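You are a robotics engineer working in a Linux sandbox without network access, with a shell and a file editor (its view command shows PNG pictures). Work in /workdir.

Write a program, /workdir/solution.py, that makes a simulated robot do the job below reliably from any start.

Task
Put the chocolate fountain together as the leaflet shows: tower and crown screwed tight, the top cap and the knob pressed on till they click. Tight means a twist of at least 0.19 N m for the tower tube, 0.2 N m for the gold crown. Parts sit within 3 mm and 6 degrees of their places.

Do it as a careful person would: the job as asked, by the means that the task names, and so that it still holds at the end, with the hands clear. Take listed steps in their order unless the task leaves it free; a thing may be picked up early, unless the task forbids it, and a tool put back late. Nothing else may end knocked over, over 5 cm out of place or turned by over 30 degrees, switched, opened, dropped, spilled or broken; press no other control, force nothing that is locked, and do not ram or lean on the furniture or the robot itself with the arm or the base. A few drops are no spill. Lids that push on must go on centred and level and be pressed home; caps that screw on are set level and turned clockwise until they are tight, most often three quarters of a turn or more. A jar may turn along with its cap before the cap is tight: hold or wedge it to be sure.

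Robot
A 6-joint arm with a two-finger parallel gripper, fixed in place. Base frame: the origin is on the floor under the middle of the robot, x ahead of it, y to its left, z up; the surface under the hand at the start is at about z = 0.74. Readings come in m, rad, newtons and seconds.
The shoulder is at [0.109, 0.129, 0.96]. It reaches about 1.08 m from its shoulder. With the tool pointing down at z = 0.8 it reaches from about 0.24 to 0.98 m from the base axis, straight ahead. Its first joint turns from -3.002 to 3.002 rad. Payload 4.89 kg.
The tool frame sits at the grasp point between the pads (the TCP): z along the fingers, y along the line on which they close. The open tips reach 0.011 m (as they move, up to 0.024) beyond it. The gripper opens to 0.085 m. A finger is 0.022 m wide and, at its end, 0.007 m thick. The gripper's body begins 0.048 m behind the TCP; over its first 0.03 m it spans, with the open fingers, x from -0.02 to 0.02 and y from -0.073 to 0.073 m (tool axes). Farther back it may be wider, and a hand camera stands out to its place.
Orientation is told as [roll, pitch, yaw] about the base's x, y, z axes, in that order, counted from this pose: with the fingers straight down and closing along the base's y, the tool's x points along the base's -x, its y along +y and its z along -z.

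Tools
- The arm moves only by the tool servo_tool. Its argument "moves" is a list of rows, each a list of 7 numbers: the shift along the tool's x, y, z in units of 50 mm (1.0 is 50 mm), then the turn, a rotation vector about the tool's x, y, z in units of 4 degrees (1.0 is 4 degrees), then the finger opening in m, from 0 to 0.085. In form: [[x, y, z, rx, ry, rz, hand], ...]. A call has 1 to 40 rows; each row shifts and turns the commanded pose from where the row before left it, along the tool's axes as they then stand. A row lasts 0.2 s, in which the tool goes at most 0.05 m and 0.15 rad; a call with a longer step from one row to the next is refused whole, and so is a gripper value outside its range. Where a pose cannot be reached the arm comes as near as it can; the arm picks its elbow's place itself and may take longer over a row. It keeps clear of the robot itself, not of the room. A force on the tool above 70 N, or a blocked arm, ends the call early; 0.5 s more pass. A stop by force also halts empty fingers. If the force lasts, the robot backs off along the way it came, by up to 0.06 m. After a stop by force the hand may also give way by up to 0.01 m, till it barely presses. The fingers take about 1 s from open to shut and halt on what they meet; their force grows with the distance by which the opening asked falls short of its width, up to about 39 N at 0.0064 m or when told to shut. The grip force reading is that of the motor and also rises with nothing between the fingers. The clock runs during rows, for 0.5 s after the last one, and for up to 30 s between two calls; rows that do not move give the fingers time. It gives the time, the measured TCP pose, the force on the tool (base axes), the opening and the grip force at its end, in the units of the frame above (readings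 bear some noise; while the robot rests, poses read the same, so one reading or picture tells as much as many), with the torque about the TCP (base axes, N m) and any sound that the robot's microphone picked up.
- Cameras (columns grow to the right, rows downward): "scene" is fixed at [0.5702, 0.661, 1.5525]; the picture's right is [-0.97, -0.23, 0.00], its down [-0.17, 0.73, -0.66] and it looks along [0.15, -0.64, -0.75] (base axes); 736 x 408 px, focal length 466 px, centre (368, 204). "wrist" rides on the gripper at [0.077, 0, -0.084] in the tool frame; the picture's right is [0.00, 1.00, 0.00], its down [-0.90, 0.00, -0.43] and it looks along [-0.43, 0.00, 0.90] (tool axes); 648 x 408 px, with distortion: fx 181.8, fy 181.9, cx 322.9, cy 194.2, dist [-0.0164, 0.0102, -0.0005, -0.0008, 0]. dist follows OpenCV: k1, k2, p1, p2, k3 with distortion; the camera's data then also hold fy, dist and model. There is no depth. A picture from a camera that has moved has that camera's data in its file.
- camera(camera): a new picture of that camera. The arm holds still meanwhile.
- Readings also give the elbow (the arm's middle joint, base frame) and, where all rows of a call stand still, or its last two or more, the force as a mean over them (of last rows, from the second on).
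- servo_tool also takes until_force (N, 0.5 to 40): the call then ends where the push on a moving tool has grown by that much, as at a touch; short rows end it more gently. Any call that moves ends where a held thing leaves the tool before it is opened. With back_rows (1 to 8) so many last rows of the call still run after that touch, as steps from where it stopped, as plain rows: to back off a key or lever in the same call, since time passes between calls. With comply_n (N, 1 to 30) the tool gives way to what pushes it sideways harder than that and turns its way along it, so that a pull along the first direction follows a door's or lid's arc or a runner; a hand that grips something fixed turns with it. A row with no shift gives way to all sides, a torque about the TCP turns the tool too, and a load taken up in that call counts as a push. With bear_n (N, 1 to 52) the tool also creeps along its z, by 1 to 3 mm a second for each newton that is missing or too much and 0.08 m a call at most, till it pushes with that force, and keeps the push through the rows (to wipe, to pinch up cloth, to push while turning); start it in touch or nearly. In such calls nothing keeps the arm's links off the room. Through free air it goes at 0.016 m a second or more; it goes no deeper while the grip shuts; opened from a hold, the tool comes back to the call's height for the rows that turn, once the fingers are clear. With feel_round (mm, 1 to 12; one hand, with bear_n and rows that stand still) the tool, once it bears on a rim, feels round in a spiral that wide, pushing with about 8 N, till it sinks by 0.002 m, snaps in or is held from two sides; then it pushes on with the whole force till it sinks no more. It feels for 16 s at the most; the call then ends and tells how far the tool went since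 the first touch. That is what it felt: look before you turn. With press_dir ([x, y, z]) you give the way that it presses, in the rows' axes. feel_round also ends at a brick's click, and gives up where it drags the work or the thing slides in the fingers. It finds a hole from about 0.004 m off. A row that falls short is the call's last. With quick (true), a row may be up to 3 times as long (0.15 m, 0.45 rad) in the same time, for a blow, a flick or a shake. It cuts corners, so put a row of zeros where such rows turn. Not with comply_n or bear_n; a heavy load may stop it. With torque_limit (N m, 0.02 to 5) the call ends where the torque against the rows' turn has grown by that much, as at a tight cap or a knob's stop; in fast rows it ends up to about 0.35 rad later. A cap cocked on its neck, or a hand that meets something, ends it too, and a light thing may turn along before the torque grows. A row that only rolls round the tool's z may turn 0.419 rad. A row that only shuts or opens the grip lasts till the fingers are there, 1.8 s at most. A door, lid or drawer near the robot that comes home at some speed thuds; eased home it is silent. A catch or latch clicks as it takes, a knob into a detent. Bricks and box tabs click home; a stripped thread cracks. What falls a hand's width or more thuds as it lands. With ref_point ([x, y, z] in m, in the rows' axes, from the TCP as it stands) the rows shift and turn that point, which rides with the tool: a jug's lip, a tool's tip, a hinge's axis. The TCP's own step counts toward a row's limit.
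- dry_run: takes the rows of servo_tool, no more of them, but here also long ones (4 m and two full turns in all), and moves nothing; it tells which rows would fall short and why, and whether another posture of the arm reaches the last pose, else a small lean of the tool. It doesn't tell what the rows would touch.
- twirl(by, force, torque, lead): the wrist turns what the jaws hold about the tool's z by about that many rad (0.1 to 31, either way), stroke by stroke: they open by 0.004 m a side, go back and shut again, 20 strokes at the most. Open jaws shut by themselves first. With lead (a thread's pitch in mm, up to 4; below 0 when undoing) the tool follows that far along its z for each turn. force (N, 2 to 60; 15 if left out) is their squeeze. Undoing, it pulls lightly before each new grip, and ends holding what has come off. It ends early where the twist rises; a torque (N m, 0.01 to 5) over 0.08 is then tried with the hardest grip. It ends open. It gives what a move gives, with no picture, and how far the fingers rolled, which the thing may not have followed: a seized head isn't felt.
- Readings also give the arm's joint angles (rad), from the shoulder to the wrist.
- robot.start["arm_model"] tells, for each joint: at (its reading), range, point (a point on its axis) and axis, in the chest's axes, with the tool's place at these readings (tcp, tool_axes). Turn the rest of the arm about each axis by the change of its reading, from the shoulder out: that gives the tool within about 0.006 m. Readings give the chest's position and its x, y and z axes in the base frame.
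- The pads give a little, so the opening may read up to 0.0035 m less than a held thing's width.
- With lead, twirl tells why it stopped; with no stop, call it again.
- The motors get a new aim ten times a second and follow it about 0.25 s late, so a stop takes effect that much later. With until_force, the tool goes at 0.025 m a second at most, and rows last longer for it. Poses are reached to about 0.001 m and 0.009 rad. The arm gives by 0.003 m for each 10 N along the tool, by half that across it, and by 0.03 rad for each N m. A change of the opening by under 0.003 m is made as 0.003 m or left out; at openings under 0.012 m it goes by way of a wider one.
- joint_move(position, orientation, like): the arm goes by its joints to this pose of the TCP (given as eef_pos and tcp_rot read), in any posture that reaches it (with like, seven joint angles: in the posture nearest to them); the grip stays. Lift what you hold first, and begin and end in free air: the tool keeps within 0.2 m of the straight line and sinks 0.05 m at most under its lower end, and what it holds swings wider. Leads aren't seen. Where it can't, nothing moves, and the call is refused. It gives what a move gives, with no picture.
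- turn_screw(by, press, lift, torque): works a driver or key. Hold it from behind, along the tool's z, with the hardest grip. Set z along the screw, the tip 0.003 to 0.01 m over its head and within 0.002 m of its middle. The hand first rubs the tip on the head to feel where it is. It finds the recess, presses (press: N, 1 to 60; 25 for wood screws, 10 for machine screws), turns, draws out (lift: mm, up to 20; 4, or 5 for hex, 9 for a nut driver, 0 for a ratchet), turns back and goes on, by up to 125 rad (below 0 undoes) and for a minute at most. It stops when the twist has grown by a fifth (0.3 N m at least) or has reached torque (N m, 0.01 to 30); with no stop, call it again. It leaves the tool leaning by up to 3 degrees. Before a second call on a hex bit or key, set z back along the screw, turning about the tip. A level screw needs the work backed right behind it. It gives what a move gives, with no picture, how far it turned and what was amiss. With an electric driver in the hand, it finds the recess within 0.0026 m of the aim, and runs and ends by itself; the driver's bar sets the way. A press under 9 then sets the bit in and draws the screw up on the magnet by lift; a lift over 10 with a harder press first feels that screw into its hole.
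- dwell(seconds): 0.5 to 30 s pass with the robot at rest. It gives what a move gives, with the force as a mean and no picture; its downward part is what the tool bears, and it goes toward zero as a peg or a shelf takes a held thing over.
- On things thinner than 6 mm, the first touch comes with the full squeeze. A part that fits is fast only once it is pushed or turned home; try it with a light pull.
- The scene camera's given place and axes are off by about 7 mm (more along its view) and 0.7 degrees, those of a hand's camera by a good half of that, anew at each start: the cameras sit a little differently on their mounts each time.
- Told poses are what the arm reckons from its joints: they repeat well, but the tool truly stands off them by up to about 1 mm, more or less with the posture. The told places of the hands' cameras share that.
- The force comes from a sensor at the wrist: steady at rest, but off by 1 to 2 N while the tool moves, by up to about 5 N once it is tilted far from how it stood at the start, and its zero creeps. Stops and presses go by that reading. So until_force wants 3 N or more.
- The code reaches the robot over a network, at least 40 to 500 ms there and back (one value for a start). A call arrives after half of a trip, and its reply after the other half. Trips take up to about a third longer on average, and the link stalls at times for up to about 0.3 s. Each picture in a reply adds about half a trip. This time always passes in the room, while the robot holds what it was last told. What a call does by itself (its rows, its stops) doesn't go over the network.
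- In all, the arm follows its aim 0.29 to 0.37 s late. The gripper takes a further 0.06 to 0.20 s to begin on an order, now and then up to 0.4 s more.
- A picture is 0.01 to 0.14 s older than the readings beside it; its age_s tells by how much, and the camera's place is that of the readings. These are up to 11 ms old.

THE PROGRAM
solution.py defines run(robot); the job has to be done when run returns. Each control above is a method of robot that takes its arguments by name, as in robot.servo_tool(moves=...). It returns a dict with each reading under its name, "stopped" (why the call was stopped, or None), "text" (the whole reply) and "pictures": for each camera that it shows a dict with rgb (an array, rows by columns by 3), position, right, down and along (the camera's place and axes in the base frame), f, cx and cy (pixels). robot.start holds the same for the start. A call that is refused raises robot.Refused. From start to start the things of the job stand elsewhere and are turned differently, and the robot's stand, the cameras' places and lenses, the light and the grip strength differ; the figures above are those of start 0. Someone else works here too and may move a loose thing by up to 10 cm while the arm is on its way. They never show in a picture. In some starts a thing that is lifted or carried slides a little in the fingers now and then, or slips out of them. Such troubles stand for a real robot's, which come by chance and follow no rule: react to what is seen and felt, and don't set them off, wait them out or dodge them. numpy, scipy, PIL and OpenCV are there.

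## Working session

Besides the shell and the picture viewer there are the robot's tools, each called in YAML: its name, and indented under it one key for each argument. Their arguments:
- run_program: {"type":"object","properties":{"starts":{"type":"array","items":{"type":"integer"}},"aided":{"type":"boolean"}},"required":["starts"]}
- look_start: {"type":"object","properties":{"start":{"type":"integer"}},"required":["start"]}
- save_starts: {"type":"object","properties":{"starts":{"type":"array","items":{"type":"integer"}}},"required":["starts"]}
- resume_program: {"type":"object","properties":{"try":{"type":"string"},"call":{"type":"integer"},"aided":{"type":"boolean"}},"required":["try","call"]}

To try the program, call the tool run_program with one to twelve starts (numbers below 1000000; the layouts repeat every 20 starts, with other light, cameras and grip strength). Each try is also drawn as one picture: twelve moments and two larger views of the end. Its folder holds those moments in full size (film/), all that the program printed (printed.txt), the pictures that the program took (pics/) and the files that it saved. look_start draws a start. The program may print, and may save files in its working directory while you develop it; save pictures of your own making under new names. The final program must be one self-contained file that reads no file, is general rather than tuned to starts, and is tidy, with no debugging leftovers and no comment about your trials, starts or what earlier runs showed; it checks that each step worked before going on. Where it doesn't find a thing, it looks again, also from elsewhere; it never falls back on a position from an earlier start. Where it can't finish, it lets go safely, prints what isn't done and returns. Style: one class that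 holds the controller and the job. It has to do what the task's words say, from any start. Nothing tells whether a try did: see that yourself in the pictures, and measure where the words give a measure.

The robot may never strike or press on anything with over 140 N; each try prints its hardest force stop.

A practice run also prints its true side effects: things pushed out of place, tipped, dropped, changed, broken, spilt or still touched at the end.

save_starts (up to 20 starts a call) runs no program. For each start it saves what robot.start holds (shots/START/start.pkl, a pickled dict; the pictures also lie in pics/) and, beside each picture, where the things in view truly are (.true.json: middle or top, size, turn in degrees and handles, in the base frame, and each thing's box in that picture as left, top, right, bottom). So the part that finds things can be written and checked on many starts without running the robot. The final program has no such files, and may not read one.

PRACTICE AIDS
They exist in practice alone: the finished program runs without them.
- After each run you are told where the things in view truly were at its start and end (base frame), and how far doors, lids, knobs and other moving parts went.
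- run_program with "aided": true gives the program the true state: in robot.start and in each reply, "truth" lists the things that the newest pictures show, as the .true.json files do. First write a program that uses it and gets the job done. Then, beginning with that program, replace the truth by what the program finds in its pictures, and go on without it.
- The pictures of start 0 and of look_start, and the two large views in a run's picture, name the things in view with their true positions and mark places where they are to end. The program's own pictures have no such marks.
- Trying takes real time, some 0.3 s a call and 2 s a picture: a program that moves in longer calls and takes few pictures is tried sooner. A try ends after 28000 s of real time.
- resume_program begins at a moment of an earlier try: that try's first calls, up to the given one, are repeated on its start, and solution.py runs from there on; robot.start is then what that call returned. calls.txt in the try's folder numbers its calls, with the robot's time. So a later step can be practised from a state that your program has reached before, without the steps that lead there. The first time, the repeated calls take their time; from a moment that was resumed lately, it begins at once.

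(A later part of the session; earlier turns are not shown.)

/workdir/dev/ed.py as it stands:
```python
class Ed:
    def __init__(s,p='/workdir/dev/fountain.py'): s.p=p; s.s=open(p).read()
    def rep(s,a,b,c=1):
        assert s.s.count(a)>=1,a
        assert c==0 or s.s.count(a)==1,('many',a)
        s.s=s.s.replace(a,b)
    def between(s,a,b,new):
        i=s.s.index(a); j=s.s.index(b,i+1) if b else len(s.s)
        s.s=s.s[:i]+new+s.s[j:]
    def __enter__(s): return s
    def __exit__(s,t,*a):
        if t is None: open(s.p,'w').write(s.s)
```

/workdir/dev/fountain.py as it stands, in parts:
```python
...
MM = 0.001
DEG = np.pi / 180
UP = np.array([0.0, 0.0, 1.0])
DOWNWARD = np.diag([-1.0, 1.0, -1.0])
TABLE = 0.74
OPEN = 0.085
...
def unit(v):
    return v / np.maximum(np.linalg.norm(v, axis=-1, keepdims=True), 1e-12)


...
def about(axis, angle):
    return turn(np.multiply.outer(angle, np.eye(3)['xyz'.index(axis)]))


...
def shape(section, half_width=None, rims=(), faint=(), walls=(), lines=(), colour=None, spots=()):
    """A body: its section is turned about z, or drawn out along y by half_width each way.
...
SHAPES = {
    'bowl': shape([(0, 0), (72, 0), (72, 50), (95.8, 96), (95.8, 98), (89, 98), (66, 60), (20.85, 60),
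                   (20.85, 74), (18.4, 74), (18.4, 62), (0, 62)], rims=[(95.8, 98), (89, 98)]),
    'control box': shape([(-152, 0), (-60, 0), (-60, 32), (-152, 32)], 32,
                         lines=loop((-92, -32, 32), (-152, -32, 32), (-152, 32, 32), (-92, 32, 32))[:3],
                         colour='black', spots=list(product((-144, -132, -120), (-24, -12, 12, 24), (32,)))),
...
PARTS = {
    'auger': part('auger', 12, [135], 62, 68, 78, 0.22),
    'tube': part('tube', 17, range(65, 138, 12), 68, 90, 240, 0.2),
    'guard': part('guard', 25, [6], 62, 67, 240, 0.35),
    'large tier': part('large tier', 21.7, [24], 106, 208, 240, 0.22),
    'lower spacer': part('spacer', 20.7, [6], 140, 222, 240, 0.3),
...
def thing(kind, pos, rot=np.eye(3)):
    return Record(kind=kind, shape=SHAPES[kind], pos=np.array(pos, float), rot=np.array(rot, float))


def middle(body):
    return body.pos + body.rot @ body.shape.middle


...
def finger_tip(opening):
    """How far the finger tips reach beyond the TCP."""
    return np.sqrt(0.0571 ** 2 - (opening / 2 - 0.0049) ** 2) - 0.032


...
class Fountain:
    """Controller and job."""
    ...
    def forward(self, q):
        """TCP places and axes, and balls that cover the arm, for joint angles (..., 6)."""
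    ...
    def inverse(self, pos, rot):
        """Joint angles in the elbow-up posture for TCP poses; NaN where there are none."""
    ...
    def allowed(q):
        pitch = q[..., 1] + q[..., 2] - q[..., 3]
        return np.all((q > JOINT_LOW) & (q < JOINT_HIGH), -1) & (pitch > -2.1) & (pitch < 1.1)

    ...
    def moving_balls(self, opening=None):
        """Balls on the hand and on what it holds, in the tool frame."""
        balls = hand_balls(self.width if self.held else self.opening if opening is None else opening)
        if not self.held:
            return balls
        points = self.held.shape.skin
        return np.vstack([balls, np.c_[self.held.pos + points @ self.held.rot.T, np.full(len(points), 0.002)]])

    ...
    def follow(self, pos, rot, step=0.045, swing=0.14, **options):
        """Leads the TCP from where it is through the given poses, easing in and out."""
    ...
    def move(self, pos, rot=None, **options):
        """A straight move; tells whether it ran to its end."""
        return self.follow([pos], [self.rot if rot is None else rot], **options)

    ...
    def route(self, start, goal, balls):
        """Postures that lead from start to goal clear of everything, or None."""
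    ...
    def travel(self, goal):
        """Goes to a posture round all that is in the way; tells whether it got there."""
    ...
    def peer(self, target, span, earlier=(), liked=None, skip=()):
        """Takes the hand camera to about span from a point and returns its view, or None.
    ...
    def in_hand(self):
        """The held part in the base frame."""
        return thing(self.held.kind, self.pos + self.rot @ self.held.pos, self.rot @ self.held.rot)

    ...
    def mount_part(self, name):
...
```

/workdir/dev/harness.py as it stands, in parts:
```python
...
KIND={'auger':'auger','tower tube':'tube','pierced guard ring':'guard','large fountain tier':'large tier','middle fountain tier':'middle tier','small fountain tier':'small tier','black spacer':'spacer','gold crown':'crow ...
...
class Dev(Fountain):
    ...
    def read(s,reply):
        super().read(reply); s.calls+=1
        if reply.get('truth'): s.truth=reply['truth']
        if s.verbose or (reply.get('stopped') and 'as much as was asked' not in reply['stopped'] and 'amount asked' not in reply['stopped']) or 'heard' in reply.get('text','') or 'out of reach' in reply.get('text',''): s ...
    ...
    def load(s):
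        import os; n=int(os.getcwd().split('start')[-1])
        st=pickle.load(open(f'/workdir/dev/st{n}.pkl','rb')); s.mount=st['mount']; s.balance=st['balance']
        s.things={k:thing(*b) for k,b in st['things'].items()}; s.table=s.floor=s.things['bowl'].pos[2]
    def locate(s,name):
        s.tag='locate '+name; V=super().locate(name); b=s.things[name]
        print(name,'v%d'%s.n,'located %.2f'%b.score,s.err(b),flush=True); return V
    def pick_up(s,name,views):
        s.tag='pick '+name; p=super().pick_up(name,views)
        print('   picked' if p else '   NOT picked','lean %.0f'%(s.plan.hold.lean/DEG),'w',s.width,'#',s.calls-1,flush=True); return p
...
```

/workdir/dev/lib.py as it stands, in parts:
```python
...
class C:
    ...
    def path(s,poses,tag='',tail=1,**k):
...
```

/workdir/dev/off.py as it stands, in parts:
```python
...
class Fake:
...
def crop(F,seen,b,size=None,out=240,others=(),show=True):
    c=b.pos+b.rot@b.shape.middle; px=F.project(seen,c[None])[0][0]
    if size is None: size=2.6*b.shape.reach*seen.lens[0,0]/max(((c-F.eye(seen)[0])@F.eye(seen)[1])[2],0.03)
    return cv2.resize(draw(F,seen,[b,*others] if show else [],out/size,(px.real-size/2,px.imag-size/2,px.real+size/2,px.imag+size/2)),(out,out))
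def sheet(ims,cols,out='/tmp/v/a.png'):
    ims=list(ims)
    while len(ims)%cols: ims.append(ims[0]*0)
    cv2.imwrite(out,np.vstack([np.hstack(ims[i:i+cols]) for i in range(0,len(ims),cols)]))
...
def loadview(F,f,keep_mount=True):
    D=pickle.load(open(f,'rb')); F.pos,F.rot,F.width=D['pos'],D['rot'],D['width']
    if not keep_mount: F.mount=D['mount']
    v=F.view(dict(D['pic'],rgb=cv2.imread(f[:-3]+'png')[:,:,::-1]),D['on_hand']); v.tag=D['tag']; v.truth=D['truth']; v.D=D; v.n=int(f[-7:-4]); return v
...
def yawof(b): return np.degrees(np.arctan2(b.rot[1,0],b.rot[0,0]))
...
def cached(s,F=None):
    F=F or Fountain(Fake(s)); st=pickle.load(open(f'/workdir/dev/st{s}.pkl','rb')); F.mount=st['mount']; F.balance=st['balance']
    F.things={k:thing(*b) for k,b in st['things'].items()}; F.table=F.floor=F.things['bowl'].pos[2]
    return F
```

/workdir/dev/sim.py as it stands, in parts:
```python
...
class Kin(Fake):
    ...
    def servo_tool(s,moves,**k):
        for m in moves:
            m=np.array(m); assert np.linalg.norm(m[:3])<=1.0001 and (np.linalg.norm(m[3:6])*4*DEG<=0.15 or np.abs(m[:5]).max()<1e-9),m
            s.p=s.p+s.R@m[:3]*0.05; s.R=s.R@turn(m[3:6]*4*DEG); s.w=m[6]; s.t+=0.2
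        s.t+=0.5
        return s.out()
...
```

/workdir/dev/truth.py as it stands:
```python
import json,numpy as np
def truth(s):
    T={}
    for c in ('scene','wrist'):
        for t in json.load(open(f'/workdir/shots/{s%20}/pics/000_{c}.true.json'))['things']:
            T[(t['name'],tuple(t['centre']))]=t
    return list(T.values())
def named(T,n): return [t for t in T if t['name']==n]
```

```bash
cd /workdir && cat > /tmp/t21.py <<'E'
import sys; sys.path.insert(0,'/workdir/dev')
from off import *
SHAPES['peg']=shape([(0, 0), (13, 0), (13, 16), (0, 16)],rims=[(13,16),(13,0)])
F=Fountain(Fake(15)); ims=[]
for n in (8,9,10,11):
    v=loadview(F,'/workdir/runs/020_start15/v%03d.pkl'%n,False)
    F.things={k:thing(*b) for k,b in v.D['things'].items()}
    ims.append(crop(F,v,F.things['tube peg'],size=70,out=320,others=[F.things['peg board']]))
sheet(ims,4)
E
python3 /tmp/t21.py; ls runs/022_start15/ runs/022_start15/film
```

```text
runs/022_start15/:
calls.txt
film
film.png
printed.txt
solution.py

runs/022_start15/film:
00_26s.png
01_26s.png
02_32s.png
03_32s.png
04_32s.png
05_32s.png
06_42s.png
07_42s.png
08_42s.png
09_42s.png
10_45s.png
11_45s.png
```

View /tmp/v/a.png

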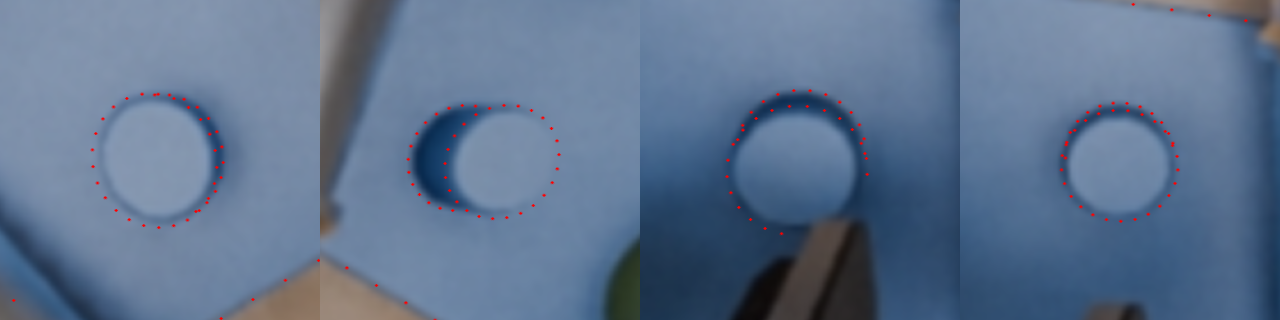

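View /workdir/runs/022_start15/film.png

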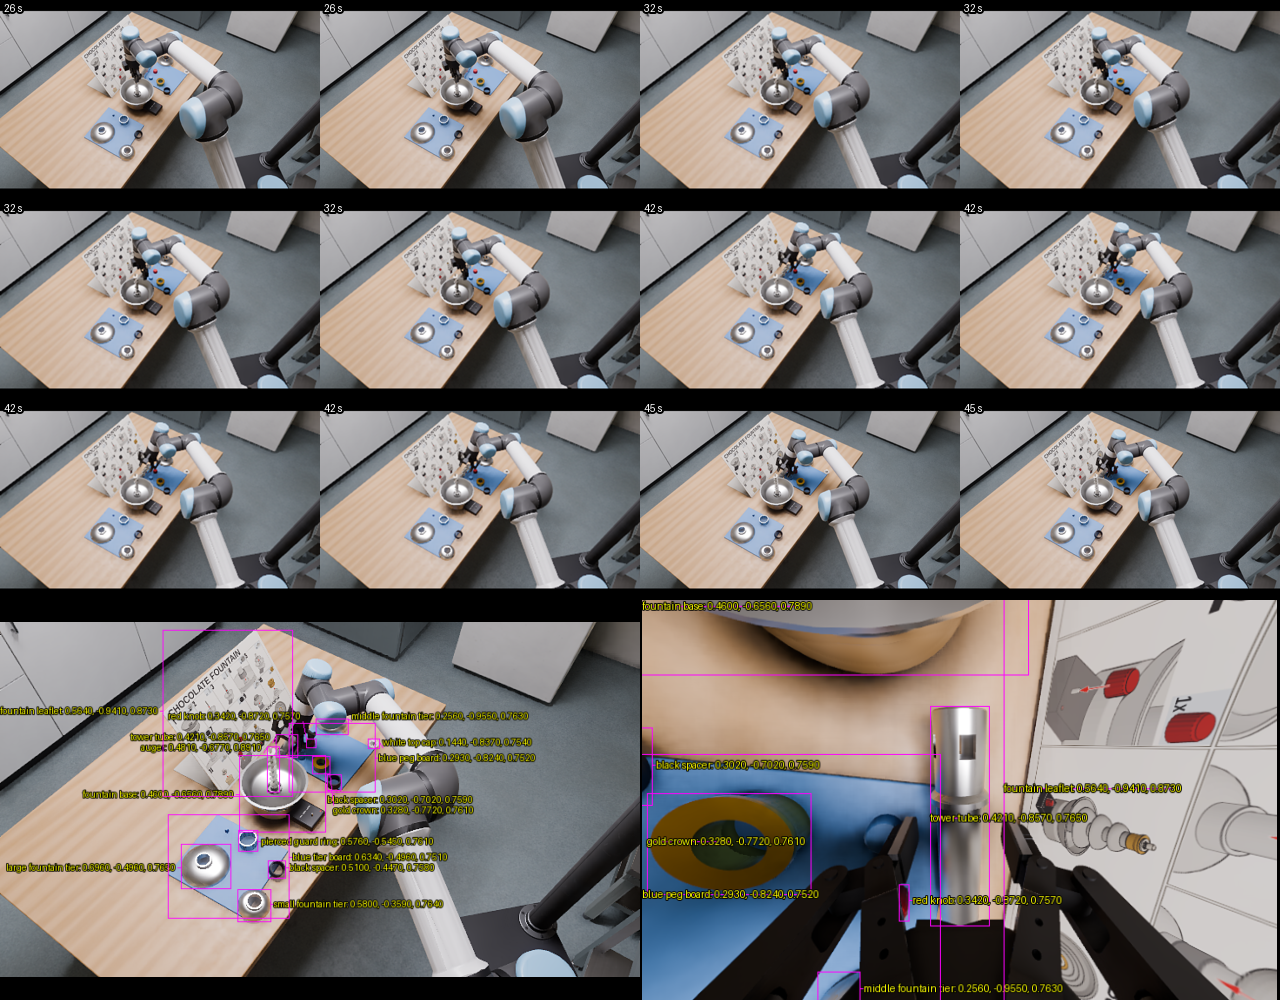

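```bash
cd /workdir && cat > /tmp/t22.py <<'E'
import sys; sys.path.insert(0,'/workdir/dev')
from off import *
F=Fountain(Fake(15)); v=loadview(F,'/workdir/runs/020_start15/v010.pkl',False)
F.things={k:thing(*b) for k,b in v.D['things'].items()}
print(F.things['tube peg'].pos,F.things['peg board'].pos,yawof(F.things['peg board']))
pos=np.array([0.4178, -0.851, 0.7885]); rot=Rotation.from_euler('xyz',[0.269, 0.229, -2.147]).as_matrix()@DOWNWARD
for c in (F.things['tube peg'].pos,np.array([0.380,-0.822,0.748])):
    a=np.arange(0,360,10)*DEG
    P=c+np.c_[0.012*np.cos(a),0.012*np.sin(a),0.016+0*a]
    L=(P-pos)@rot*1e3
    print(L[L[:,1]>-46].round(1))
print('tip',finger_tip(0.06))
b=F.things['peg board']; print((b.pos+np.array([[0.11,0.1,0.008],[0.11,-0.1,0.008]])@b.rot.T-pos)@rot*1e3)
E
python3 /tmp/t22.py; python3 - <<'E'
import cv2
im=cv2.imread('/workdir/runs/022_start15/film.png'); print(im.shape)
E
```

```text
[ 0.37969633 -0.82370964  0.74755015] [ 0.292719   -0.82569522  0.73955002] -45.08942561486867
[[  2.8 -42.4  15.6]
 [  4.4 -43.8  15.6]
 [  5.7 -45.3  15.5]
 [-13.4 -44.8  11. ]
 [-12.1 -43.3  11.7]
 [-10.6 -42.   12.4]
 [ -8.9 -41.1  13.1]
 [ -7.  -40.4  13.7]
 [ -5.  -40.2  14.3]
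 [ -3.  -40.2  14.8]
 [ -1.  -40.6  15.1]
 [  1.  -41.4  15.4]]
[[  4.4 -43.   15.3]
 [  6.  -44.4  15.3]
 [  7.4 -46.   15.2]
 [-11.7 -45.4  10.7]
 [-10.5 -43.9  11.4]
 [ -9.  -42.7  12.2]
 [ -7.2 -41.7  12.8]
 [ -5.4 -41.1  13.5]
 [ -3.4 -40.8  14. ]
 [ -1.3 -40.8  14.5]
 [  0.7 -41.2  14.9]
 [  2.6 -42.   15.2]]
tip 0.01928742535943874
[[  17.82212171   -2.81814885   47.14818702]
 [-172.64684639  -31.35414016   -6.77091342]]
(1000, 1280, 3)
```

```bash
cd /workdir && cat > solution.py <<'E'
import sys; sys.path.insert(0,'/workdir/dev')
from harness import *
def run(robot):
    F=Dev(robot); F.load()
    # finger's outer side against the peg (tube lies elsewhere in this layout)
    peg=F.things['tube peg']; bowl=F.things['bowl']
    F.opening=0.06
    for what,c,r,top,out,depths in (('peg',peg.pos,0.0125,0.764,np.array([1.,0,0]),(2,5,8,12)),('bowl',bowl.pos,0.0958,0.8375,unit(np.array([-0.6,0.8,0])),(2,5,10,15,20,25,30,36,42,50,58,66))):
        if what=='peg': out=unit(np.array([-0.5,-0.85,0]))
        z=-UP; y=out; rot=np.c_[np.cross(y,z),y,z]
        def at(gap,d): return np.append(c[:2]+out[:2]*(r+0.03+gap),top-d*MM+finger_tip(0.06))
        q=F.inverse(at(0.02,-60),rot)
        if not F.allowed(q): rot=rot@about('z',np.pi); q=F.inverse(at(0.02,-60),rot)
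        print(what,F.travel(q))
        for d in depths:
            g=0.012+0.0005*d
            if not F.move(at(g,d),rot,until_force=5): print('blocked')
            F.move(at(0.003,d),rot,step=0.001,until_force=3)
            print(what,d,'thickness %.1f'%(((F.pos-c)@out-r-0.03)*1e3),F.reply['stopped'] and 'stop',F.force)
            F.move(at(g+0.004,d),rot)
        F.move(F.pos+0.1*UP)
E
sed -i "s/n=int(os.getcwd().split('start')\[-1\])/n=int(os.getcwd().split('start')[-1])%20/" dev/harness.py; python3 - <<'E'
import sys; sys.path.insert(0,'/workdir/dev')
from off import *
for s in (16,14,6,18):
    F=cached(s); p=F.things['tube peg'].pos; b=F.things['bowl'].pos
    print(s,p.round(3),b.round(3),{n:((middle(t)-p)[:2]*1e3).round().tolist() for n,t in F.things.items() if np.linalg.norm(middle(t)-p)<0.15})
E
```

```text
16 [ 0.85  -0.413  0.748] [ 0.772 -0.239  0.74 ] {'peg board': [-60.0, -63.0], 'tube peg': [0.0, 0.0], 'crown': [-72.0, -0.0]}
14 [ 0.42  -0.792  0.748] [ 0.513 -0.658  0.74 ] {'peg board': [-87.0, 1.0], 'tube peg': [0.0, 0.0], 'cap': [-89.0, -5.0], 'crown': [-49.0, 53.0]}
6 [ 0.839 -0.273  0.748] [ 0.8  -0.1   0.74] {'peg board': [-61.0, -62.0], 'tube peg': [0.0, 0.0], 'cap': [-121.0, -66.0], 'crown': [-55.0, 25.0], 'upper spacer': [61.0, 27.0]}
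18 [ 0.344 -0.717  0.748] [ 0.422 -0.556  0.74 ] {'peg board': [-87.0, -2.0], 'tube peg': [0.0, 0.0], 'crown': [-51.0, 51.0], 'upper spacer': [-99.0, 99.0], 'tube': [83.0, -32.0]}
```

run_program:
  starts: [16]
  aided: true

```text
start 16: the program ran to its end; ended at 107 s after 52 calls; force stops 0; side effects: none; picture: runs/023_start16/film.png
truly, at the start (base frame, m): fountain base middle [0.742, -0.24, 0.789], turned -90.0 degrees; auger middle [0.85, -0.089, 0.837], turned -90.0 degrees; pierced guard ring middle [0.715, -0.07, 0.761], turned 20.0 degrees; large fountain tier middle [0.838, 0.026, 0.765], turned -90.0 degrees; black spacer middle [0.921, -0.105, 0.756], turned 150.0 degrees; middle fountain tier middle [0.845, -0.579, 0.765], turned 108.0 degrees; black spacer middle [0.667, -0.446, 0.756], turned 59.0 degrees; small fountain tier middle [0.665, 0.029, 0.764], turned 66.0 degrees; tower tube middle [0.699, -0.386, 0.764], turned 109.0 degrees; gold crown middle [0.778, -0.414, 0.761], turned -90.0 degrees; white top cap middle [0.727, -0.502, 0.761], turned -82.0 degrees; red knob middle [0.749, -0.53, 0.757], turned 158.0 degrees
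truly, at the end (base frame, m): fountain base middle [0.742, -0.24, 0.789], turned -90.0 degrees; auger middle [0.85, -0.089, 0.837], turned -90.0 degrees; pierced guard ring middle [0.715, -0.07, 0.761], turned 20.0 degrees; large fountain tier middle [0.838, 0.026, 0.765], turned -90.0 degrees; black spacer middle [0.921, -0.105, 0.756], turned 150.0 degrees; middle fountain tier middle [0.85, -0.574, 0.765], turned 109.0 degrees; black spacer middle [0.668, -0.445, 0.755], turned 61.0 degrees; small fountain tier middle [0.665, 0.029, 0.764], turned 66.0 degrees; tower tube middle [0.702, -0.383, 0.764], turned 110.0 degrees; gold crown middle [0.781, -0.41, 0.761], turned -89.0 degrees; white top cap middle [0.731, -0.498, 0.761], turned -81.0 degrees; red knob middle [0.754, -0.526, 0.757], turned 159.0 degrees; blue tier board middle [0.79, -0.014, 0.751], turned -90.0 degrees; blue peg board middle [0.794, -0.471, 0.752], turned -89.0 degrees; fountain leaflet middle [1.068, -0.235, 0.873], turned -89.0 degrees
peg True
peg 2 thickness 2.0 None [-0.1 -1.   2.4]
peg 5 thickness 5.6 stop [ 0.1 -2.3  1.3]
peg 8 thickness 8.6 stop [-0.8 -1.3  1.3]
peg 12 thickness 7.1 stop [-0.4 -1.1  0.7]
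bowl True
bowl 2 thickness 4.2 stop [-0.3  0.   3.3]
bowl 5 thickness 3.9 None [-2.2  1.1  0.2]
bowl 10 thickness 11.3 stop [-0.7  0.8  0.6]
bowl 15 thickness 11.3 stop [-1.3  1.2  0.2]
bowl 20 thickness 11.5 stop [-0.7 -0.1  0.4]
bowl 25 thickness 11.5 stop [-1.5  0.3 -0.2]
bowl 30 thickness 12.0 stop [-0.5 -0.4 -0.4]
bowl 36 thickness 12.2 stop [-0.2  0.7  0.7]
bowl 42 thickness 21.0 stop [-0.3 -0.3 -0.3]
bowl 50 thickness 30.1 stop [-0.9  0.3 -0.1]
bowl 58 thickness 31.7 stop [-1.1  0.1  0.2]
bowl 66 thickness 32.3 stop [-1.   0.   0.7]
```

```bash
cd /workdir && cat > /tmp/e3.py <<'E'
from ed import Ed
with Ed() as e:
    e.between("    side = [(x, half + 3.5, tip - z, 3.5)","    for a, b, xs, radius, n in","""    side = [(x * (11 - radius), half + radius, tip - z, radius) for x in (-1, 0, 1)
            for z, radius in ((3.5, 3.5), (7, 4.8), (12, 5.7), (19, 5.7), (26, 5.7), (33, 6))]
    side += [(x, half + y, tip - z, 0) for x in (-11, 11) for y, z in ((1, 0), (6, 0), (1, 10), (9, 10), (1, 20), (9, 20))]
""")
E
PYTHONPATH=dev python3 /tmp/e3.py
cat > solution.py <<'E'
import sys; sys.path.insert(0,'/workdir/dev')
from harness import *
import os
def run(robot):
    F=Dev(robot); F.load(); s=int(os.getcwd().split('start')[-1]); rng=np.random.default_rng(s)
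    look=F.look
    names=list(PARTS); first={0:0,1:3,2:4}[s%3]
    for name in names[:first]: F.mount_part(name)
    for name in names[first:]:
        try:
            plan=F.pick_up(name,F.locate(name))
            if not plan: continue
            path=F.route(F.joints,plan.above,F.moving_balls())
            if path is None: F.move(F.pos+0.1*UP); path=F.route(F.joints,plan.above,F.moving_balls())
            if path is None: path=np.array([F.joints,F.joints])
            P=F.forward(path[1:]); got=[]; send=F.send
            F.send=lambda rows,**k: got.append(rows) or True
            F.follow(P.pos,P.rot); F.send=send; rows=np.vstack(got)[:38]
            k=rng.integers(0,len(rows)); w=F.width
            moves=[[*map(float,r[:3]/0.05),*map(float,r[3:]/(4*DEG)),0. if i<k else float(min(w+0.01,0.085))] for i,r in enumerate(rows[:k+3])]
            F.read(robot.servo_tool(moves=moves)); at=middle(F.in_hand()); F.held=None; F.opening=OPEN
            F.read(robot.dwell(seconds=4)); F.tag='scene'; F.look('scene')
            box=F.things['control box']
            T=[t for t in F.truth if KIND.get(t['name'])==PARTS[name].kind]
            print('DROP',name,'%d/%d'%(k,len(rows)),((at-box.pos)@box.rot*1e3).round(),'->',[(((t['centre']-box.pos)@box.rot*1e3).round().tolist(),t['tilt']) for t in T])
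        except Unfinished as e: print('UNFINISHED',e); F.held=None; F.opening=OPEN
    F.floor=TABLE+0.1; F.move(F.pos+0.05*UP)
    seen={}
    F.tag='over'; box=F.things['control box']
    for x,y in [(-0.06, 0.16), (-0.06, 0.33), (0.1, 0.33), (0.1, 0.16), (0.1, -0.15), (0.1, -0.32), (-0.06, -0.32), (-0.06, -0.15),(-0.2,-0.2),(-0.2,0),(-0.2,0.2),(0.06,0),(-0.06,0)]:
        F.peer(box.pos + box.rot @ [x, y, 0.02], 0.3, skip=F.things.keys() - {'leaflet'})
        for t in F.truth: seen[t['name'],tuple(np.round(t['centre'],2))]=t
    F.floor=TABLE+0.06
    for t in seen.values():
        if t['name'] in KIND and t['centre'][2]>0.7 and not any(np.linalg.norm(middle(b)-t['centre'])<0.006 for b in F.things.values()):
            print('FINAL',KIND[t['name']],((t['centre']-box.pos)@box.rot*1e3).round(),t['tilt'])
            F.tag='close %s %.3f %.3f'%(KIND[t['name']],*t['centre'][:2]); V=[]
            for _ in range(2):
                v=F.peer(np.array(t['centre']),0.17+SHAPES[KIND[t['name']]].reach/2,V,skip=F.things.keys()-{'leaflet','bowl'}); V+=[v] if v else []
    print('.'*2500)
E
```

```text
(no output)
```

run_program:
  starts: [0,1,3,5,6,10,12,13,14,16,17,18]
  aided: true

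```text
start 0: the program ran to its end; ended at 343 s after 262 calls; force stops 0; side effects: fo spacer1 on the floor; picture: runs/024_start0/film.png
truly, at the start (base frame, m): fountain base middle [0.774, -0.048, 0.789], turned -90.0 degrees; auger middle [0.85, 0.145, 0.837], turned -86.0 degrees; pierced guard ring middle [0.778, 0.14, 0.761], turned -86.0 degrees; large fountain tier middle [0.851, 0.307, 0.764], turned -27.0 degrees; black spacer middle [0.704, 0.126, 0.759], turned -111.0 degrees; middle fountain tier middle [0.853, -0.378, 0.764], turned 61.0 degrees; black spacer middle [0.689, -0.178, 0.757], turned 92.0 degrees; small fountain tier middle [0.711, 0.251, 0.765], turned -86.0 degrees; tower tube middle [0.902, -0.195, 0.765], turned 56.0 degrees; gold crown middle [0.778, -0.214, 0.761], turned -90.0 degrees; white top cap middle [0.743, -0.334, 0.761], turned -4.0 degrees; red knob middle [0.716, -0.403, 0.749], turned -166.0 degrees; blue peg board middle [0.79, -0.276, 0.752], turned -90.0 degrees; blue tier board middle [0.785, 0.216, 0.751], turned -86.0 degrees
truly, at the end (base frame, m): fountain base middle [0.774, -0.048, 0.789], turned -90.0 degrees; auger middle [0.83, -0.093, 0.837], turned -24.0 degrees; pierced guard ring middle [0.92, 0.096, 0.757], turned 78.0 degrees; large fountain tier middle [0.862, 0.227, 0.765], turned -32.0 degrees; black spacer middle [0.756, 0.061, 0.751], turned -125.0 degrees; middle fountain tier middle [0.854, -0.376, 0.764], turned 61.0 degrees; small fountain tier middle [0.722, 0.243, 0.765], turned -92.0 degrees; tower tube middle [0.906, -0.018, 0.76], turned 106.0 degrees; gold crown middle [0.772, -0.208, 0.761], turned -90.0 degrees; white top cap middle [0.78,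 -0.019, 0.817], turned -32.0 degrees; red knob middle [0.682, -0.146, 0.749], turned -130.0 degrees; blue peg board middle [0.79, -0.276, 0.752], turned -90.0 degrees
........................................................................................................................................................................................................................................................................................................................................................................................................................................................................................................................................................................................................................................................................................................................................................................................................................................................................................................................................................................................................................................................................................................................................................................................................................................................................................................................................................................................................................................................................................................................................................................................................................................................................................................................................................................................................................................................................................................................................................................................................................................................................................................................................................................................................................................................................................................................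...........................................................................................................................................................................................................................................................................

start 1: the program ran to its end; ended at 540 s after 289 calls; force stops 0; side effects: none; picture: runs/024_start1/film.png
truly, at the start (base frame, m): fountain base middle [0.37, -0.643, 0.789], turned -131.0 degrees; auger middle [0.55, -0.589, 0.837], turned -139.0 degrees; pierced guard ring middle [0.506, -0.547, 0.761], turned -68.0 degrees; large fountain tier middle [0.726, -0.502, 0.762], turned -55.0 degrees; black spacer middle [0.578, -0.437, 0.759], turned -70.0 degrees; middle fountain tier middle [0.228, -0.887, 0.765], turned -135.0 degrees; black spacer middle [0.212, -0.688, 0.758], turned 49.0 degrees; small fountain tier middle [0.551, -0.334, 0.762], turned -167.0 degrees; tower tube middle [0.308, -0.823, 0.834], turned -135.0 degrees; gold crown middle [0.258, -0.772, 0.761], turned -135.0 degrees; white top cap middle [0.167, -0.819, 0.761], turned 149.0 degrees; red knob middle [0.09, -0.863, 0.749], turned 136.0 degrees
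truly, at the end (base frame, m): fountain base middle [0.37, -0.643, 0.789], turned -131.0 degrees; pierced guard ring middle [0.393, -0.663, 0.815], turned -78.0 degrees; large fountain tier middle [0.59, -0.575, 0.766], turned -66.0 degrees; black spacer middle [0.375, -0.62, 0.814], turned 114.0 degrees; middle fountain tier middle [0.262, -0.677, 0.757], turned 49.0 degrees; black spacer middle [0.347, -0.665, 0.814], turned 56.0 degrees; small fountain tier middle [0.546, -0.331, 0.762], turned -167.0 degrees; tower tube middle [0.392, -0.663, 0.888], turned -116.0 degrees; gold crown middle [0.195, -0.796, 0.772], turned 54.0 degrees; white top cap middle [0.163, -0.825, 0.761], turned 146.0 degrees; red knob middle [0.165, -0.62, 0.753], turned -13.0 degrees; blue peg board middle [0.222, -0.825, 0.752], turned -135.0 degrees; blue tier board middle [0.568, -0.495, 0.751], turned -139.0 degrees; fountain leaflet middle [0.612, -0.841, 0.873], turned -129.0 degrees
....................................................................................................................................................................................................................................................................................................................................................................................................................................................................................................................................................................................................................................................................................................................................................................................................................................................................................................................................................................................................................................................................................................................................................................................................................................................................................................................................................................................................................................................................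...............................................................................................................................................................................................................................................................................................................................................................................................................................................................................................................................................................................................................................................................................................................................................................................................................................................................................................................................................................................................................................................................................................................................

start 3: the program ran to its end; ended at 382 s after 267 calls; force stops 0; side effects: none; picture: runs/024_start3/film.png
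truly, at the start (base frame, m): fountain base middle [0.722, -0.205, 0.789], turned -95.0 degrees; auger middle [0.792, -0.031, 0.837], turned -83.0 degrees; pierced guard ring middle [0.721, -0.04, 0.761], turned -83.0 degrees; large fountain tier middle [0.788, 0.098, 0.765], turned 109.0 degrees; black spacer middle [0.859, -0.05, 0.756], turned 14.0 degrees; middle fountain tier middle [0.788, -0.466, 0.765], turned -90.0 degrees; black spacer middle [0.859, -0.365, 0.757], turned 170.0 degrees; small fountain tier middle [0.631, 0.067, 0.765], turned 152.0 degrees; tower tube middle [0.8, -0.364, 0.834], turned -90.0 degrees; gold crown middle [0.728, -0.364, 0.761], turned -90.0 degrees; white top cap middle [0.657, -0.439, 0.761], turned -78.0 degrees; red knob middle [0.75, -0.554, 0.749], turned -56.0 degrees; blue tier board middle [0.724, 0.036, 0.751], turned -83.0 degrees
truly, at the end (base frame, m): fountain base middle [0.722, -0.205, 0.789], turned -95.0 degrees; auger middle [0.775, -0.217, 0.835], turned -95.0 degrees; pierced guard ring middle [0.714, -0.044, 0.761], turned -80.0 degrees; black spacer middle [0.879, -0.032, 0.751], turned 16.0 degrees; middle fountain tier middle [0.725, -0.2, 0.843], turned -110.0 degrees; black spacer middle [0.895, -0.377, 0.751], turned -170.0 degrees; small fountain tier middle [0.762, -0.159, 0.844], turned 139.0 degrees; tower tube middle [0.874, -0.433, 0.762], turned -155.0 degrees; gold crown middle [0.757, -0.252, 0.821], turned -113.0 degrees; white top cap middle [0.668, -0.417, 0.761], turned -87.0 degrees; red knob middle [0.731, -0.569, 0.749], turned -48.0 degrees; fountain leaflet middle [1.005, -0.251, 0.873], turned -87.0 degrees; blue peg board middle [0.743, -0.404, 0.752], turned -92.0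 degrees; blue tier board middle [0.724, 0.036, 0.751], turned -83.0 degrees
...................................................................................................................................................................................................................................................................................................................................................................................................................................................................................................................................................................................................................................................................................................................................................................................................................................................................................................................................................................................................................................................................................................................................................................................................................................................................................................................................................................................................................................................................................................................................................................................................................................................................................................................................................................................................................................................................................................................................................................................................................................................................................................................................................................................................................................................................................................................................................................................................................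................................................................................................................................................................................

start 5: the program ran to its end; ended at 511 s after 300 calls; force stops 0; side effects: fo small on the floor; fo crown was dropped, not set down; fo middle was dropped, not set down; fo small was dropped, not set down; picture: runs/024_start5/film.png
truly, at the start (base frame, m): fountain base middle [0.474, -0.615, 0.789], turned -135.0 degrees; auger middle [0.661, -0.563, 0.837], turned -137.0 degrees; pierced guard ring middle [0.612, -0.51, 0.761], turned -137.0 degrees; large fountain tier middle [0.787, -0.432, 0.765], turned -50.0 degrees; black spacer middle [0.51, -0.44, 0.756], turned -84.0 degrees; middle fountain tier middle [0.338, -0.899, 0.764], turned 129.0 degrees; black spacer middle [0.314, -0.646, 0.756], turned 19.0 degrees; small fountain tier middle [0.639, -0.349, 0.765], turned 104.0 degrees; tower tube middle [0.415, -0.788, 0.834], turned -135.0 degrees; gold crown middle [0.364, -0.737, 0.761], turned -135.0 degrees; white top cap middle [0.176, -0.796, 0.757], turned 152.0 degrees; red knob middle [0.258, -0.796, 0.757], turned -168.0 degrees
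truly, at the end (base frame, m): fountain base middle [0.474, -0.615, 0.789], turned -135.0 degrees; pierced guard ring middle [0.494, -0.637, 0.815], turned -152.0 degrees; large fountain tier middle [0.496, -0.637, 0.863], turned -72.0 degrees; black spacer middle [0.499, -0.458, 0.755], turned -87.0 degrees; middle fountain tier middle [0.381, -0.872, 0.765], turned -58.0 degrees; black spacer middle [0.342, -0.621, 0.751], turned 25.0 degrees; small fountain tier middle [-0.045, -0.68, 0.017], turned -165.0 degrees; tower tube middle [0.495, -0.636, 0.888], turned -119.0 degrees; gold crown middle [0.406, -0.685, 0.753], turned -95.0 degrees; white top cap middle [0.285, -0.814, 0.761], turned -8.0 degrees; red knob middle [0.364, -0.587, 0.749], turned -86.0 degrees; blue peg board middle [0.328, -0.789, 0.752], turned -135.0 degrees; fountain leaflet middle [0.662, -0.844, 0.873], turned -134.0 degrees; blue tier board middle [0.675, -0.468, 0.751], turned -137.0 degrees
..............................................................................................................................................................................................................................................................................................................................................................................................................................................................................................................................................................................................................................................................................................................................................................................................................................................................................................................................................................................................................................................................................................................................................................................................................................................................................................................................................................................................................................................................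.....................................................................................................................................................................................................................................................................................................................................................................................................................................................................................................................................................................................................................................................................................................................................................................................................................................................................................................................................................................................................................................................................................................................................

start 6: the program ran to its end; ended at 372 s after 243 calls; force stops 0; side effects: fo top on the floor; picture: runs/024_start6/film.png
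truly, at the start (base frame, m): fountain base middle [0.77, -0.1, 0.789], turned -90.0 degrees; auger middle [0.85, 0.061, 0.837], turned -90.0 degrees; pierced guard ring middle [0.778, 0.061, 0.761], turned -90.0 degrees; large fountain tier middle [0.865, 0.193, 0.765], turned 45.0 degrees; black spacer middle [0.922, 0.036, 0.756], turned -95.0 degrees; middle fountain tier middle [0.807, -0.424, 0.765], turned -92.0 degrees; black spacer middle [0.9, -0.246, 0.756], turned -117.0 degrees; small fountain tier middle [0.703, 0.18, 0.765], turned 37.0 degrees; tower tube middle [0.687, -0.269, 0.767], turned -113.0 degrees; gold crown middle [0.785, -0.248, 0.761], turned 86.0 degrees; white top cap middle [0.718, -0.338, 0.761], turned -91.0 degrees; red knob middle [0.687, -0.412, 0.757], turned -64.0 degrees
truly, at the end (base frame, m): fountain base middle [0.77, -0.1, 0.789], turned -90.0 degrees; auger middle [0.771, -0.123, 0.835], turned 28.0 degrees; pierced guard ring middle [0.832, -0.006, 0.753], turned 81.0 degrees; large fountain tier middle [0.845, 0.132, 0.765], turned 41.0 degrees; black spacer middle [0.85, -0.087, 0.822], turned 166.0 degrees; middle fountain tier middle [0.827, -0.319, 0.773], turned -79.0 degrees; black spacer middle [0.808, -0.058, 0.813], turned -148.0 degrees; small fountain tier middle [0.77, 0.013, 0.763], turned 46.0 degrees; tower tube middle [0.72, -0.246, 0.764], turned -160.0 degrees; gold crown middle [0.785, -0.248, 0.761], turned 86.0 degrees; red knob middle [0.65, -0.327, 0.749], turned -68.0 degrees; fountain leaflet middle [1.079, -0.093, 0.873], turned -89.0 degrees; blue tier board middle [0.79, 0.136, 0.751], turned -90.0 degrees; blue peg board middle [0.778, -0.334, 0.752], turned -91.0 degrees
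................................................................................................................................................................................................................................................................................................................................................................................................................................................................................................................................................................................................................................................................................................................................................................................................................................................................................................................................................................................................................................................................................................................................................................................................................................................................................................................................................................................................................................................................................................................................................................................................................................................................................................................................................................................................................................................................................................................................................................................................................................................................................................................................................................................................................................................................................................................................................................................................................................................................................................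...................................................................................................

start 10: the program ran to its end; ended at 556 s after 296 calls; force stops 0; side effects: fo crown on the floor; fo small was dropped, not set down; fo large was dropped, not set down; fo crown was dropped, not set down; fo middle was dropped, not set down; picture: runs/024_start10/film.png
truly, at the start (base frame, m): fountain base middle [0.62, 0.343, 0.789], turned -43.0 degrees; auger middle [0.6, 0.544, 0.837], turned -43.0 degrees; pierced guard ring middle [0.551, 0.492, 0.761], turned -43.0 degrees; large fountain tier middle [0.446, 0.692, 0.763], turned -100.0 degrees; black spacer middle [0.497, 0.435, 0.759], turned 146.0 degrees; middle fountain tier middle [0.897, 0.212, 0.765], turned -177.0 degrees; black spacer middle [0.724, 0.21, 0.759], turned -45.0 degrees; small fountain tier middle [0.422, 0.508, 0.765], turned 51.0 degrees; tower tube middle [0.823, 0.309, 0.834], turned -45.0 degrees; gold crown middle [0.772, 0.258, 0.761], turned -45.0 degrees; white top cap middle [0.766, 0.144, 0.761], turned -19.0 degrees; red knob middle [0.837, 0.074, 0.753], turned -26.0 degrees
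truly, at the end (base frame, m): fountain base middle [0.62, 0.343, 0.789], turned -43.0 degrees; auger middle [0.64, 0.365, 0.891], turned -43.0 degrees; pierced guard ring middle [0.641, 0.365, 0.815], turned -56.0 degrees; large fountain tier middle [0.399, 0.694, 0.757], turned -167.0 degrees; black spacer middle [0.67, 0.393, 0.823], turned 151.0 degrees; middle fountain tier middle [0.843, 0.208, 0.765], turned -174.0 degrees; black spacer middle [0.691, 0.203, 0.759], turned -44.0 degrees; small fountain tier middle [0.579, 0.364, 0.839], turned 133.0 degrees; tower tube middle [0.64, 0.365, 0.888], turned -28.0 degrees; white top cap middle [0.676, 0.253, 0.754], turned 17.0 degrees; blue peg board middle [0.824, 0.222, 0.752], turned -45.0 degrees; blue tier board middle [0.505, 0.552, 0.751], turned -43.0 degrees; fountain leaflet middle [0.945, 0.519, 0.873], turned -53.0 degrees
......................................................................................................................................................................................................................................................................................................................................................................................................................................................................................................................................................................................................................................................................................................................................................................................................................................................................................................................................................................................................................................................................................................................................................................................................................................................................................................................................................................................................................................................................................................................................................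.............................................................................................................................................................................................................................................................................................................................................................................................................................................................................................................................................................................................................................................................................................................................................................................................................................................................................................................................................................................................................................................

start 12: the program ran to its end; ended at 363 s after 262 calls; force stops 0; side effects: fo knob on the floor; picture: runs/024_start12/film.png
truly, at the start (base frame, m): fountain base middle [0.743, -0.085, 0.789], turned -92.0 degrees; auger middle [0.849, 0.093, 0.837], turned -85.0 degrees; pierced guard ring middle [0.778, 0.088, 0.761], turned -85.0 degrees; large fountain tier middle [0.854, 0.3, 0.762], turned 107.0 degrees; black spacer middle [0.706, 0.121, 0.759], turned 87.0 degrees; middle fountain tier middle [0.838, -0.364, 0.765], turned -91.0 degrees; black spacer middle [0.67, -0.428, 0.755], turned 43.0 degrees; small fountain tier middle [0.708, 0.221, 0.765], turned -47.0 degrees; tower tube middle [0.852, -0.263, 0.834], turned -91.0 degrees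; gold crown middle [0.916, -0.242, 0.758], turned -12.0 degrees; white top cap middle [0.731, -0.327, 0.761], turned -91.0 degrees; red knob middle [0.864, -0.452, 0.749], turned -1.0 degrees
truly, at the end (base frame, m): fountain base middle [0.743, -0.085, 0.789], turned -92.0 degrees; auger middle [0.697, 0.015, 0.752], turned 91.0 degrees; pierced guard ring middle [0.75, -0.045, 0.827], turned -174.0 degrees; large fountain tier middle [0.773, -0.082, 0.842], turned 70.0 degrees; black spacer middle [0.73, 0.087, 0.759], turned 79.0 degrees; middle fountain tier middle [0.84, -0.326, 0.773], turned -85.0 degrees; black spacer middle [0.721, -0.475, 0.751], turned 39.0 degrees; small fountain tier middle [0.704, 0.211, 0.765], turned -55.0 degrees; tower tube middle [0.942, -0.14, 0.759], turned 162.0 degrees; gold crown middle [0.957, -0.223, 0.762], turned -12.0 degrees; white top cap middle [0.769, -0.227, 0.761], turned -100.0 degrees; blue peg board middle [0.791, -0.323, 0.752], turned -91.0 degrees; fountain leaflet middle [1.082, -0.053, 0.873], turned -94.0 degrees; blue tier board middle [0.784, 0.163, 0.751], turned -85.0 degrees
...............................................................................................................................................................................................................................................................................................................................................................................................................................................................................................................................................................................................................................................................................................................................................................................................................................................................................................................................................................................................................................................................................................................................................................................................................................................................................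....................................................................................................................................................................................................................................................................................................................................................................................................................................................................................................................................................................................................................................................................................................................................................................................................................................................................................................................................................................................................................................................................................................................................................................................................................................................................................................................

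start 13: the program ran to its end; ended at 511 s after 306 calls; force stops 0; side effects: fo top on the floor; fo knob on the floor; fo middle was dropped, not set down; fo large was dropped, not set down; fo crown was dropped, not set down; picture: runs/024_start13/film.png
truly, at the start (base frame, m): fountain base middle [0.422, -0.693, 0.789], turned -137.0 degrees; auger middle [0.574, -0.629, 0.837], turned -135.0 degrees; pierced guard ring middle [0.539, -0.532, 0.761], turned 107.0 degrees; large fountain tier middle [0.716, -0.496, 0.763], turned -168.0 degrees; black spacer middle [0.451, -0.511, 0.759], turned 152.0 degrees; middle fountain tier middle [0.254, -0.968, 0.764], turned 172.0 degrees; black spacer middle [0.248, -0.722, 0.757], turned -111.0 degrees; small fountain tier middle [0.55, -0.375, 0.762], turned 135.0 degrees; tower tube middle [0.344, -0.858, 0.834], turned -135.0 degrees; gold crown middle [0.293, -0.807, 0.761], turned -135.0 degrees; white top cap middle [0.197, -0.826, 0.761], turned 48.0 degrees; red knob middle [0.125, -0.846, 0.757], turned 53.0 degrees
truly, at the end (base frame, m): fountain base middle [0.422, -0.693, 0.789], turned -137.0 degrees; pierced guard ring middle [0.442, -0.716, 0.815], turned 90.0 degrees; large fountain tier middle [0.41, -0.593, 0.781], turned -137.0 degrees; black spacer middle [0.443, -0.709, 0.977], turned 126.0 degrees; middle fountain tier middle [0.395, -0.842, 0.763], turned 53.0 degrees; black spacer middle [0.45, -0.671, 0.814], turned -131.0 degrees; small fountain tier middle [0.552, -0.383, 0.763], turned 133.0 degrees; tower tube middle [0.442, -0.715, 0.888], turned -118.0 degrees; gold crown middle [0.398, -0.701, 0.828], turned -119.0 degrees; blue tier board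 middle [0.585, -0.533, 0.751], turned -135.0 degrees; blue peg board middle [0.257, -0.86, 0.752], turned -135.0 degrees; fountain leaflet middle [0.6, -0.935, 0.873], turned -143.0 degrees
.................................................................................................................................................................................................................................................................................................................................................................................................................................................................................................................................................................................................................................................................................................................................................................................................................................................................................................................................................................................................................................................................................................................................................................................................................................................................................................................................................................................................................................................................................................................................................................................................................................................................................................................................................................................................................................................................................................................................................................................................................................................................................................................................................................................................................................................................................................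..................................................................................................................................................................................................................................................................................................

start 14: the program ran to its end; ended at 464 s after 320 calls; force stops 0; side effects: none; picture: runs/024_start14/film.png
truly, at the start (base frame, m): fountain base middle [0.491, -0.639, 0.789], turned -132.0 degrees; auger middle [0.676, -0.541, 0.837], turned -134.0 degrees; pierced guard ring middle [0.612, -0.505, 0.761], turned 35.0 degrees; large fountain tier middle [0.76, -0.454, 0.765], turned -56.0 degrees; black spacer middle [0.549, -0.393, 0.756], turned -115.0 degrees; middle fountain tier middle [0.288, -0.924, 0.763], turned -8.0 degrees; black spacer middle [0.291, -0.663, 0.756], turned -117.0 degrees; small fountain tier middle [0.679, -0.321, 0.765], turned 172.0 degrees; tower tube middle [0.24, -0.712, 0.765], turned 152.0 degrees; gold crown middle [0.37, -0.74, 0.761], turned -137.0 degrees; white top cap middle [0.331, -0.797, 0.761], turned -172.0 degrees; red knob middle [0.257, -0.806, 0.757], turned -50.0 degrees
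truly, at the end (base frame, m): middle fountain tier middle [0.308, -0.815, 0.765], turned -52.0 degrees; black spacer middle [0.267, -0.608, 0.751], turned -15.0 degrees; small fountain tier middle [0.645, -0.467, 0.765], turned 166.0 degrees; tower tube middle [0.514, -0.658, 0.888], turned 87.0 degrees; gold crown middle [0.342, -0.716, 0.761], turned -130.0 degrees; red knob middle [0.248, -0.78, 0.761], turned -44.0 degrees; blue peg board middle [0.333, -0.791, 0.752], turned -137.0 degrees
.......................................................................................................................................................................................................................................................................................................................................................................................................................................................................................................................................................................................................................................................................................................................................................................................................................................................................................................................................................................................................................................................................................................................................................................................................................................................................................................................................................................................................................................................................................................................................................................................................................................................................................................................................................................................................................................................................................................................................................................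............................................................................................................................................................................................................................................................................................................................................................................................................................................................................................................................................................................................................................

start 16: the program ran to its end; ended at 463 s after 292 calls; force stops 0; side effects: fo knob on the floor; fo middle was dropped, not set down; fo small was dropped, not set down; fo large was dropped, not set down; picture: runs/024_start16/film.png
truly, at the start (base frame, m): fountain base middle [0.742, -0.24, 0.789], turned -90.0 degrees; auger middle [0.85, -0.089, 0.837], turned -90.0 degrees; pierced guard ring middle [0.715, -0.07, 0.761], turned 20.0 degrees; large fountain tier middle [0.838, 0.026, 0.765], turned -90.0 degrees; black spacer middle [0.921, -0.105, 0.756], turned 150.0 degrees; middle fountain tier middle [0.845, -0.579, 0.765], turned 108.0 degrees; black spacer middle [0.667, -0.446, 0.756], turned 59.0 degrees; small fountain tier middle [0.665, 0.029, 0.764], turned 66.0 degrees; tower tube middle [0.699, -0.386, 0.764], turned 109.0 degrees; gold crown middle [0.778, -0.414, 0.761], turned -90.0 degrees; white top cap middle [0.727, -0.502, 0.761], turned -82.0 degrees; red knob middle [0.749, -0.53, 0.757], turned 158.0 degrees
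truly, at the end (base frame, m): fountain base middle [0.742, -0.24, 0.789], turned -90.0 degrees; auger middle [0.772, -0.24, 0.891], turned -90.0 degrees; pierced guard ring middle [0.772, -0.238, 0.815], turned 3.0 degrees; large fountain tier middle [0.798, -0.071, 0.765], turned 89.0 degrees; black spacer middle [0.814, -0.076, 0.779], turned 163.0 degrees; middle fountain tier middle [0.805, -0.298, 0.838], turned -59.0 degrees; black spacer middle [0.784, -0.339, 0.751], turned 15.0 degrees; small fountain tier middle [0.716, -0.217, 0.852], turned 40.0 degrees; tower tube middle [0.772, -0.24, 0.888], turned 164.0 degrees; gold crown middle [0.773, -0.413, 0.761], turned -90.0 degrees; white top cap middle [0.74, -0.268, 0.815], turned -42.0 degrees; blue peg board middle [0.79, -0.476, 0.752], turned -90.0 degrees; blue tier board middle [0.79, -0.014, 0.751], turned -90.0 degrees; fountain leaflet middle [1.068, -0.235, 0.873], turned -89.0 degrees
.................................................................................................................................................................................................................................................................................................................................................................................................................................................................................................................................................................................................................................................................................................................................................................................................................................................................................................................................................................................................................................................................................................................................................................................................................................................................................................................................................................................................................................................................................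..................................................................................................................................................................................................................................................................................................................................................................................................................................................................................................................................................................................................................................................................................................................................................................................................................................................................................................................................................................................................................................................................................................................

start 17: the program ran to its end; ended at 496 s after 319 calls; force stops 0; side effects: none; picture: runs/024_start17/film.png
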